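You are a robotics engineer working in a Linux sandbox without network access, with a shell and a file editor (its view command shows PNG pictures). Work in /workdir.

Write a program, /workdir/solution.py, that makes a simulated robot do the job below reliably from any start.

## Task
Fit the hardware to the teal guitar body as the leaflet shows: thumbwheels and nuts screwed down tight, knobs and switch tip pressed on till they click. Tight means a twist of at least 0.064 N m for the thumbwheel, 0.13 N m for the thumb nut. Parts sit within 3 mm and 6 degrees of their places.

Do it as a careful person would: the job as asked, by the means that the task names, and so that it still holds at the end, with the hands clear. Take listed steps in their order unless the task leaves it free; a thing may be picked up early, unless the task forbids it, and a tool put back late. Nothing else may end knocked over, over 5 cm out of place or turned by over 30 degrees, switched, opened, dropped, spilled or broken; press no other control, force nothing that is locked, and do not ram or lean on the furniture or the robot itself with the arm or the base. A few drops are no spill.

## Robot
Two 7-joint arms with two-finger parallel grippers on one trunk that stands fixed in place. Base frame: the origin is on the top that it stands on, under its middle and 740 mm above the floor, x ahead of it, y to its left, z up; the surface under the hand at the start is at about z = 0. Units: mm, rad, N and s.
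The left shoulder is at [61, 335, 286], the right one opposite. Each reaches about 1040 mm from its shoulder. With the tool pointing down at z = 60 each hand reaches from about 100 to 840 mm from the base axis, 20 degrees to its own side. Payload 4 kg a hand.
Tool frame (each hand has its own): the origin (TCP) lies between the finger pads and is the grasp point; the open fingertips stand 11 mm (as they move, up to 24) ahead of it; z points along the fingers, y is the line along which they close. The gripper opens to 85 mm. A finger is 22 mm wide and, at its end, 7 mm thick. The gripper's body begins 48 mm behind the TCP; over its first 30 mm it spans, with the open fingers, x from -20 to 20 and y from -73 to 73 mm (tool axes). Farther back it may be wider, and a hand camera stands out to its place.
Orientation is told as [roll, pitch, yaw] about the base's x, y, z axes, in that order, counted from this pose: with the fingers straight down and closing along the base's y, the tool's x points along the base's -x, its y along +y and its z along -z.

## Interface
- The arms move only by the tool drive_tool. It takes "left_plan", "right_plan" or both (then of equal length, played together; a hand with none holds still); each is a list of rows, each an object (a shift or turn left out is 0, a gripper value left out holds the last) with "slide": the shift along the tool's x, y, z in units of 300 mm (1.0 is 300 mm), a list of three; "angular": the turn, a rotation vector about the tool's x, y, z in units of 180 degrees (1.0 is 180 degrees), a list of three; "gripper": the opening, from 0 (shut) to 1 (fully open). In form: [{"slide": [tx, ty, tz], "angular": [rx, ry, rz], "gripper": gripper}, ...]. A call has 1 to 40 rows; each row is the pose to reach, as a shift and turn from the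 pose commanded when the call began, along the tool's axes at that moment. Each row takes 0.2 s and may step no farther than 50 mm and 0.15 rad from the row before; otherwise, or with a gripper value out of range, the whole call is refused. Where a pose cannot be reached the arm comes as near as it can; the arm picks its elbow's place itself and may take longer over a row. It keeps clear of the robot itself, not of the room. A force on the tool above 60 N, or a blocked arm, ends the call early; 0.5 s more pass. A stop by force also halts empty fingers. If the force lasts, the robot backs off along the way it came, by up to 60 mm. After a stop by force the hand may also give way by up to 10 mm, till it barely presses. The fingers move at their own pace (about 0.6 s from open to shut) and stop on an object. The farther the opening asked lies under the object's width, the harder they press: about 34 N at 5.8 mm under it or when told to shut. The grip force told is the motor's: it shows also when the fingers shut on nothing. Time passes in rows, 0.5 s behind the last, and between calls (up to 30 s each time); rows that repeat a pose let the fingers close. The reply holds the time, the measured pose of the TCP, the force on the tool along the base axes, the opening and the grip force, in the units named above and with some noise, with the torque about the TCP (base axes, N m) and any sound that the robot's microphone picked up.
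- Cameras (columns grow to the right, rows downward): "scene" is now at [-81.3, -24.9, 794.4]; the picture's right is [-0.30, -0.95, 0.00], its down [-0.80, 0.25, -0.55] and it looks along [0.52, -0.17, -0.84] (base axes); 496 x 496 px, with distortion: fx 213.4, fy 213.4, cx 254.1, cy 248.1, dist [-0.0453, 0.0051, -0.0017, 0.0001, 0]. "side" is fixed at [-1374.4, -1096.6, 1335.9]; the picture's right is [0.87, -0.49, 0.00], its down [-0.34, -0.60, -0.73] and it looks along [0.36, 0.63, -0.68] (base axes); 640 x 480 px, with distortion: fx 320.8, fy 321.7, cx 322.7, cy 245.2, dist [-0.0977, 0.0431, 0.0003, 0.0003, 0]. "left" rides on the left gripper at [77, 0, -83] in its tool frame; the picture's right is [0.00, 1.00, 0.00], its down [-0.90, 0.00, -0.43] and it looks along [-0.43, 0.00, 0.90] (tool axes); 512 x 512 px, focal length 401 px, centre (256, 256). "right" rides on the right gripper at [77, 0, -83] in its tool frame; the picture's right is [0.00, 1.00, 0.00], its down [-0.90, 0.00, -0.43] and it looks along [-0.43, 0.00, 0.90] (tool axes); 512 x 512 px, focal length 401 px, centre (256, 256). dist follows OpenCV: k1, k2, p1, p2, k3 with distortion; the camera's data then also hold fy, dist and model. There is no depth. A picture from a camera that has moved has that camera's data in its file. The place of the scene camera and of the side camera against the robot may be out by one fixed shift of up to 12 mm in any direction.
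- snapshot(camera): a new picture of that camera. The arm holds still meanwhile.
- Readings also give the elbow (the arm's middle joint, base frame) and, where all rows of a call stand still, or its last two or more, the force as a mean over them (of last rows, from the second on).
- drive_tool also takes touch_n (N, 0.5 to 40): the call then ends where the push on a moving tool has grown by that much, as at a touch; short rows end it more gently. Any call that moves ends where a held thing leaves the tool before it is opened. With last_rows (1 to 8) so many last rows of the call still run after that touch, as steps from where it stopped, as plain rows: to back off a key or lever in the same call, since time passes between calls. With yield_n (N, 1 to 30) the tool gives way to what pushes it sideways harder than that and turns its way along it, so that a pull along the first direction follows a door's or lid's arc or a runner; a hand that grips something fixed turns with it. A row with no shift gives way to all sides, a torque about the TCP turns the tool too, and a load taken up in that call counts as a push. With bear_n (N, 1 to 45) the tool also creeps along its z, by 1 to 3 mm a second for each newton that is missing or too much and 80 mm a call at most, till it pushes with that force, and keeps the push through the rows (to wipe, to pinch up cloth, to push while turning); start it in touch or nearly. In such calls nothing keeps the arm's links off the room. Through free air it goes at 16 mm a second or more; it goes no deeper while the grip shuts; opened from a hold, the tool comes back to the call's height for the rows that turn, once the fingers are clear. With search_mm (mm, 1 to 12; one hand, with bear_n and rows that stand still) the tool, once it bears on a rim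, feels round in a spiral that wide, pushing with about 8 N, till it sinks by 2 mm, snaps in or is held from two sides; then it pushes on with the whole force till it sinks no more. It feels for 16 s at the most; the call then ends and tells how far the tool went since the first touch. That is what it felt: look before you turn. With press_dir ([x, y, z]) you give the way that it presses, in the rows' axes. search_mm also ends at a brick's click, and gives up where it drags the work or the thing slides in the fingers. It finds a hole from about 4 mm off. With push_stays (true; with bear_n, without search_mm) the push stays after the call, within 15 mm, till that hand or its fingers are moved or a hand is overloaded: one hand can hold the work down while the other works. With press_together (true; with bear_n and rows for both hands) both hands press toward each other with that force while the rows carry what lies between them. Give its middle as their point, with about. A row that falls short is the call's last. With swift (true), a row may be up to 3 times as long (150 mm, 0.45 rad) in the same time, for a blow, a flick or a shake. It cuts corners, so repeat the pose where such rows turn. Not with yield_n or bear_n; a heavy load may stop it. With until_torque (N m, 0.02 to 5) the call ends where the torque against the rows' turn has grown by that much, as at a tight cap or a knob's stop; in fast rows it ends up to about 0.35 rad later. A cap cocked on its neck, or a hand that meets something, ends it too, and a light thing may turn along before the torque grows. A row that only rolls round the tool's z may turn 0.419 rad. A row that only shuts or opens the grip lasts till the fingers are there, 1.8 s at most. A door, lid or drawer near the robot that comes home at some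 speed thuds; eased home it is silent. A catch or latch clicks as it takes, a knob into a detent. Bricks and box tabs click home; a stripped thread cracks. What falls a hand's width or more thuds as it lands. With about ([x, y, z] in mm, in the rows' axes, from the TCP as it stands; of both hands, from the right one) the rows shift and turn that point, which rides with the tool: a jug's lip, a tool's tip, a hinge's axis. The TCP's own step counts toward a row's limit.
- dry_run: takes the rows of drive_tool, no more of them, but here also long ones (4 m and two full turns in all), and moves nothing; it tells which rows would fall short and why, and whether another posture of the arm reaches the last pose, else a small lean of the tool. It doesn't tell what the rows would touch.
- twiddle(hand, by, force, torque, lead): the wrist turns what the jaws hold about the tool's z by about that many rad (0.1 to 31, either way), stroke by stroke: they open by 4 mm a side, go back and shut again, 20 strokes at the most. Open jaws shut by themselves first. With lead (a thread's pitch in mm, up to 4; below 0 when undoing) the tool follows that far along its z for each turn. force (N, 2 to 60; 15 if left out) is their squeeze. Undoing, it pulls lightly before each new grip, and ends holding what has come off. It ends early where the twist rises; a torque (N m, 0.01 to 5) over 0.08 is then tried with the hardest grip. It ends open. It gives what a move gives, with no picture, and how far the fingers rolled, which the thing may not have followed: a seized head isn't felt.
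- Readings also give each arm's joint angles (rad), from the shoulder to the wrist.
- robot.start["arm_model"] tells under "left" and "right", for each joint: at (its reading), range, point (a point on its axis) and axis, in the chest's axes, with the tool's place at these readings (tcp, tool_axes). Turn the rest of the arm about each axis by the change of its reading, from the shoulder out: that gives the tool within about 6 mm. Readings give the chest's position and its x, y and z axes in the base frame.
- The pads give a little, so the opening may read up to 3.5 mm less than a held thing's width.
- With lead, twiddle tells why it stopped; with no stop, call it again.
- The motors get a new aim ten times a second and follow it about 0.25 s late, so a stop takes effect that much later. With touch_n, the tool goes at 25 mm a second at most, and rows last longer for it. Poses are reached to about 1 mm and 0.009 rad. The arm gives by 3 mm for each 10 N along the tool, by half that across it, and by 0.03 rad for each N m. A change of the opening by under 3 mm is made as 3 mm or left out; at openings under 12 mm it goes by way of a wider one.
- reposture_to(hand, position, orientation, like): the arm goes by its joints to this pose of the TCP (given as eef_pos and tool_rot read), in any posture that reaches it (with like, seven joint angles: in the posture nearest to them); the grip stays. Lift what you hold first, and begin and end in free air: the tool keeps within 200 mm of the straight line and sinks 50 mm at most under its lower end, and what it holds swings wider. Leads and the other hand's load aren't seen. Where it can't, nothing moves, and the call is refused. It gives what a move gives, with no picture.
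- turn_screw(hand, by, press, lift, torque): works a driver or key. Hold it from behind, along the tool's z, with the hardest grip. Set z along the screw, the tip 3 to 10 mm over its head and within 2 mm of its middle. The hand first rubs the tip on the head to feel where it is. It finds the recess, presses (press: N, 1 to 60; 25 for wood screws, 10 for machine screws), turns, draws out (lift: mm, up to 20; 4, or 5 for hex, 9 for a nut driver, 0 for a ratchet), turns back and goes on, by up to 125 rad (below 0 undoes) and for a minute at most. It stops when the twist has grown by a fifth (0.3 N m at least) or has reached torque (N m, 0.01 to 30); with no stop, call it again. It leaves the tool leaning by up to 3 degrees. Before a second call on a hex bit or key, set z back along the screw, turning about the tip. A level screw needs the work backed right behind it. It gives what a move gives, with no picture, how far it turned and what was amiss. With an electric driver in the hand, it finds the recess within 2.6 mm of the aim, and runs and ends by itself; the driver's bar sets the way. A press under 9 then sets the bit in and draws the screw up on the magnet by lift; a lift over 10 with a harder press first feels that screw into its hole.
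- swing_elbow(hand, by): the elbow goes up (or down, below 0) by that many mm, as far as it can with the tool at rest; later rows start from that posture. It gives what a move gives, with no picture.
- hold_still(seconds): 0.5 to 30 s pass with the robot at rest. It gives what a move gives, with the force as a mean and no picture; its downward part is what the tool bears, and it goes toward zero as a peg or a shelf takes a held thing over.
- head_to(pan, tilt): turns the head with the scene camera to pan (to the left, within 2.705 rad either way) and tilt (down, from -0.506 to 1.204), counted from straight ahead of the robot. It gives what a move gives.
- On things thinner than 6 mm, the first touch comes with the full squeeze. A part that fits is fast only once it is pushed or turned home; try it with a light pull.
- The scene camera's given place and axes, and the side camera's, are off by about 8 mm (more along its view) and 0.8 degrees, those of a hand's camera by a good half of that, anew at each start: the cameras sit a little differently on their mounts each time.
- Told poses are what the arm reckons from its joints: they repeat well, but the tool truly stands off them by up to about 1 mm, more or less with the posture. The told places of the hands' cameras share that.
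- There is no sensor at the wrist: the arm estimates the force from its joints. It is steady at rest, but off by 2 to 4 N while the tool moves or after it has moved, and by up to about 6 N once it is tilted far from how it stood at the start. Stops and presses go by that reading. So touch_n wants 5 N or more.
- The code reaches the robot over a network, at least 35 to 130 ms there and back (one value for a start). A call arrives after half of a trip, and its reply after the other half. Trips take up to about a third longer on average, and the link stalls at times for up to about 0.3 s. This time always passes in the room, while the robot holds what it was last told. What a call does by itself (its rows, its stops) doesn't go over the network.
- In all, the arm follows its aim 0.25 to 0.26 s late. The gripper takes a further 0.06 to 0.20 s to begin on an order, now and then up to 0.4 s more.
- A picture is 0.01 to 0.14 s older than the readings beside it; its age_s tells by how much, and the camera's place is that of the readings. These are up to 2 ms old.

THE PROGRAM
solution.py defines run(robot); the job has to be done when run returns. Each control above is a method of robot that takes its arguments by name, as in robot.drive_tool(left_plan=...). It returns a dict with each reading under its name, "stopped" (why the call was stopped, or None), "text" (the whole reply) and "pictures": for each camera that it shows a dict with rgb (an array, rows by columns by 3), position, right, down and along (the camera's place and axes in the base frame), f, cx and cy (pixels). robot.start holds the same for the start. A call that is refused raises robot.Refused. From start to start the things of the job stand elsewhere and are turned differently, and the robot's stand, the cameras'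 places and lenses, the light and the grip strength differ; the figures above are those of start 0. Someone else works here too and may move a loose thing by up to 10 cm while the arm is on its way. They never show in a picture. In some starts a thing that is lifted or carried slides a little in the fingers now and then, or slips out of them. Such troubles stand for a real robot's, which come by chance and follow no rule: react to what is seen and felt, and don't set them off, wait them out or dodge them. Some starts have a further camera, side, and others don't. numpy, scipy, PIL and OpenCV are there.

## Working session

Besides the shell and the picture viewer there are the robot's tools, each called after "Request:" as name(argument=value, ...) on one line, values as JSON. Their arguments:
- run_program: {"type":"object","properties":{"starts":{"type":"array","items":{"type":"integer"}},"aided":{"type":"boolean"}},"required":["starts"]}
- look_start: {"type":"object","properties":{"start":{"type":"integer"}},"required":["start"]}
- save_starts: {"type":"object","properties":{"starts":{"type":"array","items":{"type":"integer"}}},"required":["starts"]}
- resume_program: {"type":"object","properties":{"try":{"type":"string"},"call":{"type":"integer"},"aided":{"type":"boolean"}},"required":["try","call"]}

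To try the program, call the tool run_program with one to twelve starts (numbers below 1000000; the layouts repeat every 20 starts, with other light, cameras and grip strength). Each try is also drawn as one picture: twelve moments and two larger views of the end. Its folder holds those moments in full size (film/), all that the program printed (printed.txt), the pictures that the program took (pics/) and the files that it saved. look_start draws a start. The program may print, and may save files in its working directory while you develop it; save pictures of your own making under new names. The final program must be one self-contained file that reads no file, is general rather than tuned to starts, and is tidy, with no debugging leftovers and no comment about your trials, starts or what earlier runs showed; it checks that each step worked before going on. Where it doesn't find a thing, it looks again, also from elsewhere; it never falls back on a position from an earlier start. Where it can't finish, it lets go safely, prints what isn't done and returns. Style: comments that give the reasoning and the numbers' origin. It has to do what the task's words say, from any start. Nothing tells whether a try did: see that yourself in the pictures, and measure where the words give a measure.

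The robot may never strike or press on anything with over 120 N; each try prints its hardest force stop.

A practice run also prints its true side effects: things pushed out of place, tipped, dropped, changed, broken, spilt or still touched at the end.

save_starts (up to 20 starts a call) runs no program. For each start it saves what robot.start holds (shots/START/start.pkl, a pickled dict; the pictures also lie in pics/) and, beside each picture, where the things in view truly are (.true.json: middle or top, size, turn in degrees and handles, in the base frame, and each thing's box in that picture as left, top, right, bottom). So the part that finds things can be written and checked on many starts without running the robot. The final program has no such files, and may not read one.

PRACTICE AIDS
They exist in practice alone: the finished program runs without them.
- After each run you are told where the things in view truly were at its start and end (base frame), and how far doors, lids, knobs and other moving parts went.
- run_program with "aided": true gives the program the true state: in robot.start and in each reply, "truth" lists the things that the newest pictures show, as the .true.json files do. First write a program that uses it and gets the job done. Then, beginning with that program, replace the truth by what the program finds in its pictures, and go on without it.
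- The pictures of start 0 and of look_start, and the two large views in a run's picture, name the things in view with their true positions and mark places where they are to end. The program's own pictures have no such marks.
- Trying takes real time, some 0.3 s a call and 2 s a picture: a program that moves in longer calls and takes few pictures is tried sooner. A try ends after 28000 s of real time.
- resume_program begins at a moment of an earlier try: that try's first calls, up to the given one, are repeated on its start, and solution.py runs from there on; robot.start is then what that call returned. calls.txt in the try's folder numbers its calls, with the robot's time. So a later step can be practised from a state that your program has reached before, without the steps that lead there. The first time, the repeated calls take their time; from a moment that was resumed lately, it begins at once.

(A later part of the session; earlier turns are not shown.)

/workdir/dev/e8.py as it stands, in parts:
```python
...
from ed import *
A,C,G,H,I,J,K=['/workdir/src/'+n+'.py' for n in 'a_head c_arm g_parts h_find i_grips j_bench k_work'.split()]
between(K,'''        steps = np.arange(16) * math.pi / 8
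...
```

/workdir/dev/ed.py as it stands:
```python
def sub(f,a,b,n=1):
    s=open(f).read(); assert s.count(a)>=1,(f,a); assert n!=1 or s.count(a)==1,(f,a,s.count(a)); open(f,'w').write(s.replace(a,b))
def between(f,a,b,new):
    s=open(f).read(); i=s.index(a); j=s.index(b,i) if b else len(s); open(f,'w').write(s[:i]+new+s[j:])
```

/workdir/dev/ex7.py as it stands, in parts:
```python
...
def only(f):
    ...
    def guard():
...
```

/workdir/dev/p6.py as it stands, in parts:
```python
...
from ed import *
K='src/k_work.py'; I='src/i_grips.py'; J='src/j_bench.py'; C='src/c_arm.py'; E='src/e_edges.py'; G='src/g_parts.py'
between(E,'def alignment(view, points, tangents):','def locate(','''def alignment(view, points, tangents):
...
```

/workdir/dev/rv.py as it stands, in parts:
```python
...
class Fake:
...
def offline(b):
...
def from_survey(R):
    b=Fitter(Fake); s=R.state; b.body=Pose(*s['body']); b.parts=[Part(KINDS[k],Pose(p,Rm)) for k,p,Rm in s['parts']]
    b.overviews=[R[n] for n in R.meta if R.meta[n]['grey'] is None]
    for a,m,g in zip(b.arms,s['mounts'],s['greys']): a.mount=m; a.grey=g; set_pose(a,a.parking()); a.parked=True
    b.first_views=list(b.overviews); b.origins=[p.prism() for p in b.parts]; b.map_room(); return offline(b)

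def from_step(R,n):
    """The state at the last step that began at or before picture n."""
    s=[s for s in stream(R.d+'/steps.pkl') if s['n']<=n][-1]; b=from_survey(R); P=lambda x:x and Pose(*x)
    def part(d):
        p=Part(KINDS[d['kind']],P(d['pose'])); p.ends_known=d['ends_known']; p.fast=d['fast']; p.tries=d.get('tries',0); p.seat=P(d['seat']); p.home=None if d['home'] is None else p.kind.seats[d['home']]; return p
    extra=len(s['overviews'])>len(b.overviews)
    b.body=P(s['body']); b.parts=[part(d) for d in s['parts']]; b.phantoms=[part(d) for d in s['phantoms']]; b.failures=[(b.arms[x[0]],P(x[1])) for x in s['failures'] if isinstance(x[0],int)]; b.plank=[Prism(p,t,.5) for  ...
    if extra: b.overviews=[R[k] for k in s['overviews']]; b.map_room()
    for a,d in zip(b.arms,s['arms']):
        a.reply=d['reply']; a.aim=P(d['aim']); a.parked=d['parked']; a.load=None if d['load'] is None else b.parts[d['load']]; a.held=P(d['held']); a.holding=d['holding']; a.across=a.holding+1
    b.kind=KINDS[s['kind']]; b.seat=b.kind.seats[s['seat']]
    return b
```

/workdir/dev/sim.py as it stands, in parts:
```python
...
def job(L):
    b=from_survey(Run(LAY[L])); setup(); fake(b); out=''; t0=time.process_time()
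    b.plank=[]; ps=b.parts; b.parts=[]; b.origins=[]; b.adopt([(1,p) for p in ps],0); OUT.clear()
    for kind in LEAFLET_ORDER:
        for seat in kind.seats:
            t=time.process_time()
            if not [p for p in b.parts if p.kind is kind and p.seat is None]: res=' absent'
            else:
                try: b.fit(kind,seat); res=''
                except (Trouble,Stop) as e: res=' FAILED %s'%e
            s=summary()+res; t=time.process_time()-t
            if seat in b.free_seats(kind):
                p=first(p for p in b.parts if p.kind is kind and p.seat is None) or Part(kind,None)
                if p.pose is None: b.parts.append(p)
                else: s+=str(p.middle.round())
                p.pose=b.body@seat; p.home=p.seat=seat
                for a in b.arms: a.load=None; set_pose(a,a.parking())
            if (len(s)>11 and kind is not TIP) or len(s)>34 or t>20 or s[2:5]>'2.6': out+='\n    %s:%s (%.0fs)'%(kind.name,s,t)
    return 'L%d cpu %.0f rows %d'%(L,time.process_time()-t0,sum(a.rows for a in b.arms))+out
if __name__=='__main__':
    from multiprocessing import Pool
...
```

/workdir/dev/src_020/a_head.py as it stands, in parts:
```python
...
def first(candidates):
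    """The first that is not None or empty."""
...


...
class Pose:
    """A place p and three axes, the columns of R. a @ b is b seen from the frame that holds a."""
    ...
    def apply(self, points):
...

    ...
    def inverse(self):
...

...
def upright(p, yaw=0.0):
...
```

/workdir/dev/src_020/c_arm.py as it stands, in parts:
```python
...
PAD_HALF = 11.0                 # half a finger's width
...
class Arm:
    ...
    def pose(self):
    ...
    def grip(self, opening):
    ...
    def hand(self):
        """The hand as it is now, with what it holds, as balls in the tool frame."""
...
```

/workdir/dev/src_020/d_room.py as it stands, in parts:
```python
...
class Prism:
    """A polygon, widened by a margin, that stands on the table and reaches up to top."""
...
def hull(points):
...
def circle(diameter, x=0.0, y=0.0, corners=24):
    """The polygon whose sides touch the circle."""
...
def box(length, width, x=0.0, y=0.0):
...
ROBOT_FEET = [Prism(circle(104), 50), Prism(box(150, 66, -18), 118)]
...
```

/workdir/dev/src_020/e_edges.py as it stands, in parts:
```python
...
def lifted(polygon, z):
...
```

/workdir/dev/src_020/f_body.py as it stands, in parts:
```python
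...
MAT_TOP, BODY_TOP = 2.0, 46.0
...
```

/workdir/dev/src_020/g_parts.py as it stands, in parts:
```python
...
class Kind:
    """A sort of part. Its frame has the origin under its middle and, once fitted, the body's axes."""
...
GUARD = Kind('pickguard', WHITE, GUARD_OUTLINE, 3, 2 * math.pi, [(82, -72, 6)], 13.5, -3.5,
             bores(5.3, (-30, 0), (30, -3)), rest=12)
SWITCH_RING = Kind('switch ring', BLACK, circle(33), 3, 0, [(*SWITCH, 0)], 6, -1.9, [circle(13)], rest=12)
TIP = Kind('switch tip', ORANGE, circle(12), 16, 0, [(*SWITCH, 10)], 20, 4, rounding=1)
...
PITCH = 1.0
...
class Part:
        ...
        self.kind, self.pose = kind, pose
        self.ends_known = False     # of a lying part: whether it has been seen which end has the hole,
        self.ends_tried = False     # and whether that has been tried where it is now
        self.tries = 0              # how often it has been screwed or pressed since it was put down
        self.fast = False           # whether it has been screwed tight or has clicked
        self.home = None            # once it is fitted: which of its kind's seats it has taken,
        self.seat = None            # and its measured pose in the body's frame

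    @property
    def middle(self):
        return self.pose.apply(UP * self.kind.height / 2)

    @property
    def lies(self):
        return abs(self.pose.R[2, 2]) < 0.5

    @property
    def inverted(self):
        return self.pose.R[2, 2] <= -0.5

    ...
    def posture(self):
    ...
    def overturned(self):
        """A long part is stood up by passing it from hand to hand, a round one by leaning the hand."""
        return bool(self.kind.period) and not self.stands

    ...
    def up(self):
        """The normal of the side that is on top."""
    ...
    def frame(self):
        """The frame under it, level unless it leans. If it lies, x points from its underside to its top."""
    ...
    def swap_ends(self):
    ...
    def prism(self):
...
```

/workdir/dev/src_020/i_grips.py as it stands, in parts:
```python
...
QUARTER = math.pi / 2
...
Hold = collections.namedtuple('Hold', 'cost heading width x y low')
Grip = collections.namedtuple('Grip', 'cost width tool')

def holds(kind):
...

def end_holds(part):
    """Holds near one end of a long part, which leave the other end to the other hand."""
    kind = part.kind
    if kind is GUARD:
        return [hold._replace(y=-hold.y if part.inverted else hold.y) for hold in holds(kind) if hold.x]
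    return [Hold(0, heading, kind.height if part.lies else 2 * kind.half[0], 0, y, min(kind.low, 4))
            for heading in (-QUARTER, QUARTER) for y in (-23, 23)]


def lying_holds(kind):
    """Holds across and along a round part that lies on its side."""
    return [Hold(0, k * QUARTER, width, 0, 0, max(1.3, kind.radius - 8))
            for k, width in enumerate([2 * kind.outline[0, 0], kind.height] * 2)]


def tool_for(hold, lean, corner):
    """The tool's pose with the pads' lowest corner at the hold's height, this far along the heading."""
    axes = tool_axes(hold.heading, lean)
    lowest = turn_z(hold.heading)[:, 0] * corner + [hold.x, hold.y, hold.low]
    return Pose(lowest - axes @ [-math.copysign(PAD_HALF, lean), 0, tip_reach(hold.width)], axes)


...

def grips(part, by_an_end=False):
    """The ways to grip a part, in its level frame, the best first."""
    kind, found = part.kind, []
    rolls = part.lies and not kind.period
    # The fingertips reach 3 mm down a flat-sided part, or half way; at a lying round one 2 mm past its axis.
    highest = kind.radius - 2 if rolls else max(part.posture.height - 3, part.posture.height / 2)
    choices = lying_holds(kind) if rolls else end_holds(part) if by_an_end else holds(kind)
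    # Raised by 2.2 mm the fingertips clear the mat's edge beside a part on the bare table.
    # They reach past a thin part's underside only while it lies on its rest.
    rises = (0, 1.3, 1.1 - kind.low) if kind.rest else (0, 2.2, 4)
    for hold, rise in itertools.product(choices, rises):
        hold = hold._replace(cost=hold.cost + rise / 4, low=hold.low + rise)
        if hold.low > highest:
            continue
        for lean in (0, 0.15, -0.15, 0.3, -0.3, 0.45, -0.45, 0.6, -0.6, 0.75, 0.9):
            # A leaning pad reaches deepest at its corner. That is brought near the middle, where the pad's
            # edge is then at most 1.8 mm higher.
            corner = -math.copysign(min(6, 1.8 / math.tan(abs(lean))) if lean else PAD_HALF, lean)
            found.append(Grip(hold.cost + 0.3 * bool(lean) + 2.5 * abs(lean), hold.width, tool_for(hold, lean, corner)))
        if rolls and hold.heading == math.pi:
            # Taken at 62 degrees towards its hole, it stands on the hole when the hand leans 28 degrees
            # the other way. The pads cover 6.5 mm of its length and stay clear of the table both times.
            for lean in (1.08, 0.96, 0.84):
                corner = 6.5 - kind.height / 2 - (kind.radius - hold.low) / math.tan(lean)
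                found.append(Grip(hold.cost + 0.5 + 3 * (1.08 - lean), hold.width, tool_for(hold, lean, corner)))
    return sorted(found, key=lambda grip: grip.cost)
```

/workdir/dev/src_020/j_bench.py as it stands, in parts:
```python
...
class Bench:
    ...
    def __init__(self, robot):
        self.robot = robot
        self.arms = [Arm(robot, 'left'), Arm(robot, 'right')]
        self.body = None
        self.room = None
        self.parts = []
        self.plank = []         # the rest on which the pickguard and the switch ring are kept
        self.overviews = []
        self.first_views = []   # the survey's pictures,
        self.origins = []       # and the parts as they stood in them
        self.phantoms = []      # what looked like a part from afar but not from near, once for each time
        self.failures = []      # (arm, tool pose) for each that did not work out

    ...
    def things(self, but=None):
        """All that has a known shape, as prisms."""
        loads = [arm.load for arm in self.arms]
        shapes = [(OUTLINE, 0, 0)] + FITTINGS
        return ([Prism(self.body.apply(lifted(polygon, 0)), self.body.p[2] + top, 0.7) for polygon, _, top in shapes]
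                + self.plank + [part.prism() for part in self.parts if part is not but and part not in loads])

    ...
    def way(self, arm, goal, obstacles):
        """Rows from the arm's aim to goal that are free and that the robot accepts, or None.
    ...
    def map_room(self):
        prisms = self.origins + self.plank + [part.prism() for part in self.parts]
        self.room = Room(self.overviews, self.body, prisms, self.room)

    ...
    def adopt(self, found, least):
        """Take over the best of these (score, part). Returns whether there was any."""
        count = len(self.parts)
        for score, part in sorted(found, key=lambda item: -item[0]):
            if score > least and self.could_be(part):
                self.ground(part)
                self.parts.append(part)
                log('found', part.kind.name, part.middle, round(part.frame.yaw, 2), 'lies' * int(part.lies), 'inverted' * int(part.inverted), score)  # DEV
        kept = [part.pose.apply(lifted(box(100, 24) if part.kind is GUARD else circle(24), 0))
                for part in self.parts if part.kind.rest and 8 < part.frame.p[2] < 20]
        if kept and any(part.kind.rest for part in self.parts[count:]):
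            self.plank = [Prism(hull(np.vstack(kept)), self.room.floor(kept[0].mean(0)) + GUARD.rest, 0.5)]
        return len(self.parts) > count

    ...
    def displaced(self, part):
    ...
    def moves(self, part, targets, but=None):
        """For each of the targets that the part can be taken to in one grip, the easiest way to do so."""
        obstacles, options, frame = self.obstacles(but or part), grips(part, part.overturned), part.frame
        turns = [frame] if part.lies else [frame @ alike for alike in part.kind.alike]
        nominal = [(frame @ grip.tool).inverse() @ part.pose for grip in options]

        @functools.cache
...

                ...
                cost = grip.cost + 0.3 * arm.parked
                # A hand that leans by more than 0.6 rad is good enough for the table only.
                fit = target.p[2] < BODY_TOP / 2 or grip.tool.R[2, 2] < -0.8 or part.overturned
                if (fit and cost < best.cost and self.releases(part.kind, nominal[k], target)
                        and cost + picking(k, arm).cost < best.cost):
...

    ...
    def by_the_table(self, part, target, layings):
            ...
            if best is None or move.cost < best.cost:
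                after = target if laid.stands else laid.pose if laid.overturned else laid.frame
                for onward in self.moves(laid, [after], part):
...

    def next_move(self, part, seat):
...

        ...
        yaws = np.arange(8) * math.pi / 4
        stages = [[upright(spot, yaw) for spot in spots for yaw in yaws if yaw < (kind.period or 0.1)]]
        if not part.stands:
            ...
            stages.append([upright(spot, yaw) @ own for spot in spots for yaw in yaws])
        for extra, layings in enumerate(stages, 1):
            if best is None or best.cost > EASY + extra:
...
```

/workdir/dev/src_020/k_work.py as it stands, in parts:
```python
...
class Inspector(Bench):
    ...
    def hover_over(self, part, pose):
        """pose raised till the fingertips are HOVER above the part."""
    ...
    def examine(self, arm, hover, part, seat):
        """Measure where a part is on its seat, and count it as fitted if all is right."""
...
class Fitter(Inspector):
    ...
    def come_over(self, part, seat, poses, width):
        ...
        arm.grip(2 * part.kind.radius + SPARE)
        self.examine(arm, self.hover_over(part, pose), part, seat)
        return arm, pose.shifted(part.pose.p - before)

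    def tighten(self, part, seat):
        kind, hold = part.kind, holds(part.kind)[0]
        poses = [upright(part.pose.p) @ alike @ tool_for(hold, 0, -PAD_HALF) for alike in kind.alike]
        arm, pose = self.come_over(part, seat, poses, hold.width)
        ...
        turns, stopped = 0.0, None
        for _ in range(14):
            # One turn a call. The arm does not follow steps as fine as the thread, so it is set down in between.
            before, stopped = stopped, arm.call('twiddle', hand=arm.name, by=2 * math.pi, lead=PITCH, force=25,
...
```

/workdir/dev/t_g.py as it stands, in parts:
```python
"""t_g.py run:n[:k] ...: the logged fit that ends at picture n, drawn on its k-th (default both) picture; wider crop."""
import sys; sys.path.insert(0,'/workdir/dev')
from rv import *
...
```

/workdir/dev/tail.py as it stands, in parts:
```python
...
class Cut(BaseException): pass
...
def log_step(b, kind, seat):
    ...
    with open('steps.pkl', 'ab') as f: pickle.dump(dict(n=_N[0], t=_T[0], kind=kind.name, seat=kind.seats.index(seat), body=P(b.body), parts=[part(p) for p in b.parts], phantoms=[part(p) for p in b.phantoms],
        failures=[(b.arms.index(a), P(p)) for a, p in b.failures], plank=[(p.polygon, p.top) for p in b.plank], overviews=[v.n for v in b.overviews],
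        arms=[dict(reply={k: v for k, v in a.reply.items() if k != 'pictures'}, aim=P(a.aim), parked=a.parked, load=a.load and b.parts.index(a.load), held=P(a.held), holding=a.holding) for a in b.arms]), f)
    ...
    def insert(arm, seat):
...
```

```bash
cd /workdir; cat src/h_find.py; cat src/f_body.py | head -40
```

```text
# ---------------------------------------------------------------- the table and what stands on it

BENCH_HALF = 640.0      # parts are laid out up to 520 mm along from the body, and may be moved by 100 mm


def ground_kinds(view, points):
    """For each point, whether the picture shows mat, wood or the teal body there."""
    pixels = view.project(points)
    tones = view.tones(sample(cv2.blur(view.rgb, (3, 3)), pixels))
    return np.array([within(tones, MAT) > 0.6, within(tones, WOOD) > 0.6, tones[..., 1] < -0.15]) & view.shows(pixels)


def shaped(mask, operation, size):
    """A morphological operation with a disc that is size cells wide."""
    disc = cv2.getStructuringElement(cv2.MORPH_ELLIPSE, (size, size))
    return cv2.morphologyEx(mask.astype(np.uint8), operation, disc) > 0


class Room:
    """The room above the table. Whatever a camera has looked through onto bare ground is free;
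    the rest is taken as filled, up to a little over the leaflet's 265 mm."""
    CELL, LEVELS = 6, 47

    def __init__(self, views, body, prisms, earlier=None):
        self.grid = grid = earlier.grid if earlier else Grid((-120, body.p[1] - 800), (900, body.p[1] + 800), self.CELL)
        ground = grid.at(MAT_TOP / 2)
        mat, wood, _ = np.sum([ground_kinds(view, ground) for view in views], 0)
        shown = np.sum([view.shows(view.project(ground)) for view in views], 0)
        outline = body.apply(lifted(OUTLINE, 0))
        guitar = shaped(grid.fill(outline), cv2.MORPH_DILATE, 7)
        # Dark grey is mat only if it joins the ground round the body: shade looks just the same.
        pieces, _ = ndimage.label(shaped((2 * mat > shown) | guitar, cv2.MORPH_OPEN, 7))
        on_mat = (pieces == grid.lookup(pieces.astype(np.float32), body.p[None])[0]) & (2 * mat > shown)
        self.mat = cv2.boxPoints(cv2.minAreaRect(grid.xy[on_mat].astype(np.float32)))
        self.on_mat = grid.fill(self.mat)
        table = hull(np.vstack([grid.xy[shaped(wood > 0, cv2.MORPH_OPEN, 5)], self.mat]))
        self.wall = table[:, 0].max()
        clear, blocked = sum(self.carve(view, outline, prisms) for view in views)
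        levels = np.arange(self.LEVELS, dtype=np.int16)[:, None, None] * self.CELL
        heights = np.where(clear > 0, levels, self.LEVELS * self.CELL).min(0)
        # Other kits stand beyond the mat's ends. Their glass valves let the ground show, but not their caps.
        along, ends = body.local(ground)[..., 0], body.local(lifted(self.mat, 0))[:, 0]
        beyond = (along < ends.min()) | (along > ends.max())
        caps = (clear == 0) & (blocked > 1) & (np.roll(clear, -2, 0) > 0) & (levels < 120) & beyond
        # More pictures let more rays through the glass, so caps that have once been seen are kept.
        self.caps = np.maximum((caps * (levels + self.CELL)).max(0), earlier.caps if earlier else 0)
        heights = np.maximum(heights, self.caps)
        # The body, the parts and the robot's own feet, which stand before x = 130, have exact shapes instead.
        tall = (heights > 30) & ((grid.fill(table) > 0) | (abs(along) > BENCH_HALF))
        tall &= (ground[..., 0] > 130) & (grid.fill(outline) == 0)
        tall = shaped(tall, cv2.MORPH_OPEN, 3)
        # Their wooden holder passes for table too, so they get a low, wide foot.
        foot = tall | shaped(tall, cv2.MORPH_DILATE, 5) & beyond
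        self.heights = np.where(tall, heights, 30 * foot)
        # The distance to the nearest filled cell, up to 16 cells: first within each level, then across them.
        space = np.dstack([np.minimum(ndimage.distance_transform_edt(self.heights <= z), 16).astype(np.float32)
                           for z in np.arange(self.LEVELS + 17) * self.CELL])
        self.space = np.sqrt(ndimage.grey_erosion(space ** 2, structure=-span(16)[None, None] ** 2)) * self.CELL
        level = (self.on_mat == 1) & (mat > 0), (self.on_mat == 0) & (wood > 0) & (ground[..., 0] > 130)
        self.flat = sum(ndimage.distance_transform_edt(ndimage.binary_fill_holes(area) & ~foot & (self.on_mat == 1 - k))
                        for k, area in enumerate(level)) * self.CELL

    def bare(self, view, grid):
        mat, wood, _ = ground_kinds(view, grid.at(MAT_TOP / 2))
        return wood | mat & (grid.fill(self.mat) > 0)

    def carve(self, view, outline, prisms):
        """For each level and cell, whether this camera looks past it at the ground, and whether at something else."""
        grid, eye = self.grid, view.camera.p
        fine = Grid(grid.low, grid.xy[-1, -1], 3)

        def cast(xy, z):
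            return eye[:2] + (xy[..., :2] - eye[:2]) * eye[2] / max(eye[2] - z, 1)

        parts = fine.fill(*(hull(np.vstack([prism.polygon, cast(prism.polygon, prism.top)])) for prism in prisms))
        guitar = shaped(fine.fill(outline, cast(outline, BODY_TOP)), cv2.MORPH_DILATE, 5)
        shown = view.shows(view.project(fine.at(0)))
        strange = shown & ~(self.bare(view, fine) | guitar & ground_kinds(view, fine.at(0))[2])
        # Glass and print have gaps that pass for ground: specks go, then gaps are closed and a margin is added.
        strange = shaped(strange & ~shaped(parts, cv2.MORPH_DILATE, 5), cv2.MORPH_OPEN, 3)
        strange = shaped(shaped(strange, cv2.MORPH_CLOSE, 13), cv2.MORPH_DILATE, 3)
        verdict = (shaped(shown, cv2.MORPH_ERODE, 5) * (1 + strange)).astype(np.uint8)
        verdicts = np.array([sample(verdict, fine.pixels(cast(grid.xy, z)), cv2.INTER_NEAREST, cv2.BORDER_CONSTANT)
                             * (z < eye[2] - 40) for z in range(0, self.LEVELS * self.CELL, self.CELL)])
        return np.array([verdicts == 1, verdicts == 2], np.uint8)

    def floor(self, point):
        return MAT_TOP * float(self.grid.lookup(self.on_mat, np.array([point]))[0])

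    def gaps(self, centres, radii):
        cells = (centres - [*self.grid.low, 0]) / self.CELL
        space = ndimage.map_coordinates(self.space, np.moveaxis(cells, -1, 0), order=1, mode='nearest')
        return np.minimum(space - self.CELL / 2, self.wall - centres[..., 0]) - radii


# ---------------------------------------------------------------- finding parts

def propose(field, grid, posture):
    """Where the edges in a field of directions run like the posture's, as (score, place, yaw)."""
    shrink = 2 if posture.kind.radius > 20 else 1
    field = cv2.resize(field, None, fx=1 / shrink, fy=1 / shrink, interpolation=cv2.INTER_AREA)
    (rows, columns, _), half = field.shape, math.ceil(60 / shrink)
    # The field's rows run along x, so an edge at the angle a to x has the doubled angle pi - 2a there.
    agreement = [np.pad(cv2.transform(field, 100 * np.array([[-math.cos(a), math.sin(a)]])).astype(np.int16), half)
                 for a in np.arange(16) * math.pi / 8]
    yaws = np.arange(0, posture.period or 0.01, math.pi / (20 * shrink))
    sums = np.zeros((len(yaws), rows, columns), np.int16)
    for total, yaw in zip(sums, yaws):
        edges = posture.edges.moved(upright((0, 0, 0), yaw))
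        bins = np.round(np.arctan2(edges.tangents[:, 1], edges.tangents[:, 0]) * 16 / math.pi).astype(int) % 16
        for direction, (i, j) in zip(bins, np.round(edges.points[:, :2] / shrink).astype(int) + half):
            total += agreement[direction][i:i + rows, j:j + columns]
    best = sums.max(0) / (100 * len(posture.edges.points))
    peaks = np.argwhere((best >= cv2.dilate(best, np.ones((9, 9)))) & (best > (0.3 if posture.period else 0.45)))
    return [(best[i, j], grid.low + shrink * np.array([i, j]) + (shrink - 1) / 2, yaws[sums[:, i, j].argmax()])
            for i, j in peaks]


def shows_marks(view, kind, frame):
    """Whether the face that is up has the kind's poles or saddles: steel on the black pickup, else gold."""
    marks, face = (view.tones(np.median(view.colours(view.project(frame.apply(points))), 0))
                   for points in (lifted(kind.marks, kind.height), kind.standing.face))
    lighter, warmer, _ = marks - face
    return lighter > 0.15 if kind is BLACK_PICKUP else warmer > 0.2


def paint_fits(view, posture, frame):
    """0 to 1: whether the picture has the part's colours there."""
    kind = posture.kind
    colours = view.colours(view.project(frame.apply(posture.face)))
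    tones = view.tones(np.median(colours, 0))
    fit = within(tones, (BLACK[0], STEEL[1]) if kind in PICKUPS else kind.paint)
    # Under a lamp's glare gold turns as white as steel; such a picture tells little.
    if np.median(colours[:, 1]) > 235 and kind.paint in (STEEL, GOLD):
        fit = max(fit, 0.8)
    if kind is TIP:
        # Where there is hardly any blue, only red over green tells orange (0.31 to 0.66) from gold (up to 0.32).
        fit *= np.clip((tones[1] / 2 - tones[2] - 0.25) / 0.1, 0, 1)
    if kind in PICKUPS and posture is kind.standing:
        # Black shines like steel, so the poles tell the two apart.
        fit *= shows_marks(view, BLACK_PICKUP, frame) == (kind is BLACK_PICKUP)
    if len(kind.marks) and posture is kind.inverted:
        fit *= not shows_marks(view, kind, frame)
    return float(fit)


def sightings(view, postures, room, anywhere):
    """What may be parts in these postures, each given with its floor's height, as (score, posture, frame)."""
    grid, fields = view.footprint(), {}
    grounds = room.bare(view, grid).astype(np.uint8), ground_kinds(view, grid.at(BODY_TOP))[2].astype(np.uint8)
    for posture, foot in postures:
        bare = grounds[int(foot > BODY_TOP / 2)]
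        z = 4 * round((foot + posture.height) / 4)
        if z not in fields:
            pixels = view.project(grid.at(z))
            # Wood grain stays under 2.5 levels a mm.
            fields[z] = directions(view.colours(pixels), 0.8, 2.5) * view.shows(pixels)[..., None]
        for _, place, yaw in sorted(propose(fields[z], grid, posture), key=lambda p: -p[0])[:25]:
            frame = upright([*place, foot], yaw)
            # Parts lie on bare ground, unlike their pictures on the leaflet and the knobs of other things.
            free = min(1.0, max(grid.lookup(bare, frame.apply(posture.around)).mean() / 0.5, 0.8 * anywhere))
            if free * paint_fits(view, posture, frame) > 0.4:
                frame, match = locate([view], posture.kind.edges.moved(posture.offset), frame,
                                      [1, 1, 0, 0, 0, 0.05 * bool(posture.period)])
                yield match[0] * free * paint_fits(view, posture, frame), posture, frame


def search(views, postures, room, anywhere):
    """Join the sightings of several pictures to parts, as (score, part), the best first."""
    groups = []
    for number, view in enumerate(views):
        for score, posture, frame in sorted(sightings(view, postures, room, anywhere), key=lambda s: -s[0]):
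            group = next((g for g in groups if g[0] is posture and np.linalg.norm(g[1].p - frame.p) < 8), None)
            if group is None:
                groups.append([posture, frame, {number: score}])
            else:
                if score > max(group[2].values()):
                    group[1] = frame
                group[2].setdefault(number, score)
    found = []
    for posture, frame, scores in groups:
        # A part may be hidden in the other pictures, but a second sighting makes it surer.
        best, second = sorted([*scores.values(), 0], reverse=True)[:2]
        found.append((0.75 * best + 0.25 * max(second, best / 2), Part(posture.kind, frame @ posture.offset)))
    return sorted(found, key=lambda item: -item[0])


# ---------------------------------------------------------------- the guitar body

# The body's frame: the origin is the middle of the bridge pickup's cavity on the top face, x points
# to the neck. All sizes were measured in the hand cameras' pictures.
MAT_TOP, BODY_TOP = 2.0, 46.0
OUTLINE = np.array([
    (-187, 0), (-182, 55), (-165, 98), (-135, 132), (-100, 148), (-70, 151), (-35, 141), (5, 119), (35, 107),
    (65, 105), (110, 114), (160, 125), (190, 117), (212, 88), (205, 70), (188, 50), (190, 27), (190, -30),
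    (160, -35), (146, -50), (155, -68), (178, -82), (182, -98), (165, -112), (120, -112), (65, -105),
    (30, -111), (-10, -132), (-45, -148), (-80, -152), (-120, -141), (-160, -106), (-181, -58)], float)
CAVITIES = [box(39.3, 71.2), box(39.3, 71.2, 97)]
NECK_POCKET = box(50, 53.7, 153.1)
POCKET_EDGES = rim(NECK_POCKET, 0)[rim(NECK_POCKET, 0).points[:, 0] < 175]     # it is open towards the neck
RECESS_EDGES = rim(CAVITIES[0], 0) + rim(CAVITIES[1], 0) + POCKET_EDGES
POSTS, STUDS = [(-41, -37), (-41, 37)], [(-91, -41), (-91, 41)]
POTS = [(-13, -98), (-63, -116), (-113, -106), (-148, -68)]
PINS, SWITCH = [(52, -72), (112, -75)], (152, 84)
# What stands on the body, as (polygon, foot, top). Shafts show 0.5 mm thinner than they are.
FITTINGS = [(circle(diameter, *at, corners=16), low, high) for places, diameter, low, high in (
    (POSTS, 12, 0, 2), (POSTS, 4.5, 2, 19.5), (STUDS, 5.5, 0, 30), (POTS, 5.3, 2, 13.5),
    (PINS, 12, 0, 6), (PINS, 3.5, 6, 13.5), ([SWITCH], 11, 0, 6), ([SWITCH], 3, 6, 20)) for at in places]
FITTINGS += [(circle(11, corners=6)[::-1, ::-1] + at, 0, 2) for at in POTS]
LANDMARKS = join([RECESS_EDGES, *(solid(*fitting) for fitting in FITTINGS)])


def wood_to_teal(steps):
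    return steps @ [-1.0, 1.0, 1.0]


def spot_body(view, grid, yaws):
    """Match the outline to the picture's teal. Returns the score (about 1 for the body) and the pose."""
    pixels = view.project(grid.at(BODY_TOP))
    red, green, blue = np.moveaxis(view.colours(pixels), -1, 0)
    teal = (green > 1.15 * red + 3) & (blue > 1.03 * red)
    # The varnish mirrors the lamps, so white counts neither for nor against.
    glare = np.minimum(red, blue) > (np.median(green[teal]) if teal.any() else 255)
    evidence = (np.where(teal, 1.0, np.where(glare, 0.0, -1.0)) * view.shows(pixels)).astype(np.float32)
    patch = Grid((-260, -260), (260 + grid.cell / 2,) * 2, grid.cell)
```

```bash
cd /workdir; cat > dev/e22a.py <<'EOF'
import sys; sys.path.insert(0,'/workdir/dev')
from ed import *
G,I,J,K=['/workdir/src/'+f for f in ('g_parts.py','i_grips.py','j_bench.py','k_work.py')]
# --- rest
sub(G,"""SWITCH_RING = Kind(""","""# The wooden rest of the pickguard and the switch ring, under the pickguard as it is laid out: (polygon, top).
REST = [(box(170, 24, 30), 4), (box(8, 36, -30), 12), (box(8, 36, 30), 12), (circle(20, 100), 12), (circle(8, 100), 20)]
SWITCH_RING = Kind(""")
sub(J,"        self.plank = []         # the rest on which the pickguard and the switch ring are kept\n","        self.rest = []          # the prisms of REST\n")
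sub(J,"+ self.plank + [part.prism() for part in self.parts if part is not but","+ self.rest + [part.prism() for part in self.parts if part is not but")
sub(J,"self.origins + self.plank +","self.origins + self.rest +")
between(J,"        kept = [part.pose.apply(lifted(box(100, 24)","        return len(self.parts) > count","""        guard = first(part for part in self.parts if part.kind is GUARD and 8 < part.frame.p[2] < 20)
        if guard and not self.rest:
            floor = self.room.floor(guard.middle)
            self.rest = [Prism(guard.frame.apply(lifted(polygon, 0)), floor + top, 0.7) for polygon, top in REST]
""")
# --- pickups are stood up by leaning
between(G,"        \"\"\"A long part is stood up by passing","    @property\n    def up(self)","""        \"\"\"Whether it has to be passed from hand to hand. What the fingers span is stood up by leaning the hand.\"\"\"
        return max(self.kind.half) > 36 and not self.stands

""")
between(I,"def end_holds(part):","def tool_for(","""def end_holds(part):
    \"\"\"Holds near one end of a long part, which leave the other end to the other hand.\"\"\"
    kind = part.kind
    if kind is GUARD:
        return [hold._replace(y=-hold.y if part.inverted else hold.y) for hold in holds(kind) if hold.x]
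    width, low = kind.height if part.lies else 2 * kind.half[0], max(kind.low, part.posture.height - 20)
    return [Hold(0, heading, width, 0, y, low) for heading in (-QUARTER, QUARTER) for y in (-23, 23)]


def lying_holds(kind):
    \"\"\"Holds across and along a part that lies on its side.\"\"\"
    across = 2 * (kind.half[1] if kind.period else kind.outline[0, 0])
    return [Hold(0, k * QUARTER, width, 0, 0, max(1.3, kind.half[0] - 8)) for k, width in enumerate([across, kind.height] * 2)]


""")
between(I,"def grips(part","" ,"""def grips(part, by_an_end=False):
    \"\"\"The ways to grip a part, in its level frame, the best first.\"\"\"
    kind, found = part.kind, []
    on_side = part.lies and not by_an_end
    # The fingertips reach 3 mm down a standing part, or half way; at a lying one 2 mm past its axis.
    highest = kind.half[0] - 2 if on_side else max(part.posture.height - 3, part.posture.height / 2)
    choices = lying_holds(kind) if on_side else end_holds(part) if by_an_end else holds(kind)
    # Raised by 2.2 mm the fingertips clear the mat's edge beside a part on the bare table.
    # They reach past a thin part's underside only while it lies on its rest.
    rises = (0, 1.3, 1.1 - kind.low) if kind.rest else (0, 2.2, 4)
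    for hold, rise in itertools.product(choices, rises):
        hold = hold._replace(cost=hold.cost + rise / 4, low=hold.low + rise)
        # At a thin part's edge alone, a leaning pad touches in one point: the pickguard droops, the switch ring escapes.
        shallow = kind.rest and hold.low > 0
        if hold.low > highest:
            continue
        for lean in (0,) if shallow and kind is SWITCH_RING else LEANS:
            # A leaning pad reaches deepest at its corner. That is brought near the middle, where the pad's
            # edge is then at most 1.8 mm higher.
            corner = -math.copysign(min(6, 1.8 / math.tan(abs(lean))) if lean else PAD_HALF, lean)
            found.append(Grip(hold.cost + 0.3 * bool(lean) + 2.5 * abs(lean), hold.width, tool_for(hold, lean, corner),
                              abs(lean) <= (0 if shallow else 0.6)))
        if on_side and hold.heading == math.pi:
            # Taken at 62 degrees towards its underside, it stands when the hand leans 28 degrees the other way.
            # The pads cover 6.5 mm of a round part's length and stay clear of the table both times.
            cover = kind.height / 2 if kind.period else 6.5
            for lean in (1.08, 0.96, 0.84):
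                corner = cover - kind.height / 2 - (kind.half[0] - hold.low) / math.tan(lean)
                found.append(Grip(hold.cost + 0.5 + 3 * (1.08 - lean), hold.width, tool_for(hold, lean, corner), False))
    return sorted(found, key=lambda grip: grip.cost)
""")
sub(I,"Grip = collections.namedtuple('Grip', 'cost width tool')","# A grip that is not firm is good enough for the table only.\nGrip = collections.namedtuple('Grip', 'cost width tool firm')\nLEANS = (0, 0.15, -0.15, 0.3, -0.3, 0.45, -0.45, 0.6, -0.6, 0.75, 0.9)")
sub(J,"""                # A hand that leans by more than 0.6 rad is good enough for the table only.
                fit = target.p[2] < BODY_TOP / 2 or grip.tool.R[2, 2] < -0.8 or part.overturned
""","""                fit = grip.firm or part.overturned or target.apply(part.kind.corners)[:, 2].min() < BODY_TOP / 2
""")
sub(J,"after = target if laid.stands else laid.pose if laid.overturned else laid.frame","after = (target if laid.stands else laid.pose if laid.overturned else\n                         laid.frame if laid.lies else laid.frame @ part.kind.lying.offset)")
between(J,"        stages = [[upright(spot, yaw)","        for extra, layings","""        # What cannot be stood up in one grip is first laid on its side where a hand can lean towards it,
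        # or else taken as it is to where there is more room.
        offsets = [Pose()] + [kind.lying.offset] * (not part.stands and not part.overturned and part.inverted)
        offsets += [part.frame.inverse() @ part.pose] * (not part.stands)
        stages = [[upright(spot, yaw) @ offset for spot in spots for yaw in yaws if yaw < (kind.period or 0.1) or offset.R[2, 2] < 0.5]
                  for offset in offsets]
""")
# --- upside-down thumbwheel
sub(K,"        for _ in range(14):\n","        for _ in range(round(way / PITCH) + 5):\n")
sub(K,"""        self.examine(arm, self.hover_over(part, pose), part, seat)

    def press_home""","""        self.examine(arm, self.hover_over(part, pose), part, seat)
        if way < 2 and not stopped:
            # Its two faces look alike, but upside down it slides over the thread and spins on its seat.
            part.swap_ends()

    def press_home""")
EOF
python dev/e22a.py; sed -i 's/plank=\[(p.polygon, p.top) for p in b.plank\]/plank=[(p.polygon, p.top) for p in b.rest]/' dev/tail.py
python - <<'EOF'
import sys; sys.path.insert(0,'/workdir/dev')
from ed import *
sub('/workdir/dev/rv.py',"; b.plank=[Prism(p,t,.5) for p,t in s['plank']]","")
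sub('/workdir/dev/rv.py',"b.first_views=list(b.overviews); b.origins=[p.prism() for p in b.parts]; b.map_room(); return offline(b)","b.first_views=list(b.overviews); b.origins=[p.prism() for p in b.parts]; b.map_room(); b.adopt([],1); b.room=None; b.map_room(); return offline(b)")
sub('/workdir/dev/sim.py',"b.plank=[]; ","b.rest=[]; ")
EOF
cat dev/t_g.py; cat dev/case.sh; ls runs | grep 020
```

```text
"""t_g.py run:n[:k] ...: the logged fit that ends at picture n, drawn on its k-th (default both) picture; wider crop."""
import sys; sys.path.insert(0,'/workdir/dev')
from rv import *
ims=[]; runs={}
for a in sys.argv[1:]:
    r,last,*w=a.split(':'); r=r if '_' in r else os.environ.get('RUN','020')+'_start'+r; R=runs.setdefault(r,None) or Run(r); runs[r]=R
    f=[f for f in R.fits if f[0][-1]==int(last)][-1]; pose=Pose(f[1],f[2]); k=KINDS[f[3]]
    for n in ([f[0][int(w[0])]] if w else f[0]):
        v=R[n]; h=int(np.clip(1.5*401*(k.radius+14)/np.linalg.norm(v.camera.p-pose.p),60,230))
        im=cv2.resize(crop(v,pose.apply(UP*k.height/2),h,max(2,200//h),[k.edges.moved(pose)],.7),(380,380),interpolation=cv2.INTER_AREA); cv2.putText(im,r[-2:],(340,16),0,.5,(0,255,255),1); ims.append(im)
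w=min(4,len(ims)); ims+=[ims[0]*0]*(-len(ims)%w)
cv2.imwrite('/workdir/dev/v/m.png',np.vstack([np.hstack(ims[k:k+w]) for k in range(0,len(ims),w)]))
#!/bin/bash
# case.sh RUN_START kind [lines] [width]: the log from the first drop of that kind
awk -v k="=== DROP $2" 'index($0,k){p=1} p' /workdir/runs/$1/log.txt | grep -v -E "dry run|touch_n|by way of|swing_elbow|--- |TROUBLE the .* dropped|held |body off| above | eased " | head -n ${3:-20} | cut -c1-${4:-170}
020_start20
020_start21
020_start23
020_start25
020_start26
020_start32
020_start33
020_start35
020_start36
020_start48
020_start50
020_start51
```

```bash
cd /workdir; python - <<'EOF'
import sys; sys.path.insert(0,'/workdir/dev')
from ed import *
G='/workdir/src/g_parts.py'
sub(G,"return abs(self.pose.R[2, 2]) < 0.5","return bool(abs(self.pose.R[2, 2]) < 0.5)")
sub(G,"return self.pose.R[2, 2] <= -0.5","return bool(self.pose.R[2, 2] <= -0.5)")
sub(G,"return max(self.kind.half) > 36 and not self.stands","return not self.stands and bool(max(self.kind.half) > 36)")
EOF
cat > dev/t_map.py <<'EOF'
import sys; sys.path.insert(0,'/workdir/dev')
from t_case import *
def draw(b,p,extra=(),label=''):
    S=1.6; H=120; im=np.full((int(2*H*S),)*2+(3,),255,np.uint8); c=p.middle[:2]
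    px=lambda xy:np.round(np.stack([(H-(xy[...,1]-c[1]))*S,(H-(xy[...,0]-c[0]))*S],-1)).astype(np.int32)
    cv2.fillPoly(im,[px(b.room.mat)],(215,215,215))
    g=b.room.grid.xy[b.room.heights>0]
    for q,h in zip(px(g),b.room.heights[b.room.heights>0]): cv2.circle(im,tuple(q.tolist()),3,(255,200,int(min(h,255))),-1)
    cv2.line(im,*[tuple(px(np.array([b.room.wall,y])).tolist()) for y in (-900,900)],(0,0,0),2)
    for t in b.things(p)+ROBOT_FEET: cv2.polylines(im,[px(t.polygon)],True,(30,90,160),1)
    cs=p.pose.apply(p.kind.corners); cv2.polylines(im,[px(hull(cs))],True,(0,0,255),2)
    if p.kind is GUARD:
        for q in cs[:6]: cv2.putText(im,'%.0f'%q[2],tuple(px(q[:2]).tolist()),0,.4,(0,0,0),1)
    for poly in extra: cv2.polylines(im,[px(poly)],True,(0,160,0),1)
    cv2.putText(im,label,(3,14),0,.5,(0,0,0),1); im[-1]=0; im[:,-1]=0
    return im
def one(a):
    b=state(a); p=first(p for p in b.parts if p.kind is b.kind and p.seat is None and b.displaced(p)); return draw(b,p,label=a+' '+p.kind.name)
def save(ims):
    w=min(4,len(ims)); ims+=[ims[0]*0]*(-len(ims)%w)
    cv2.imwrite('/workdir/dev/v/m.png',np.vstack([np.hstack(ims[k:k+w]) for k in range(0,len(ims),w)]))
if __name__=='__main__':
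    from multiprocessing import Pool
    save(Pool(2,maxtasksperchild=1).map(one,sys.argv[1:],1))
EOF
python dev/t_map.py 23:122 26:83 33:98 25:108 35:264 21:114 32:217 33:181 35:330 50:117 23:400 35:63
```

```text
(no output)
```

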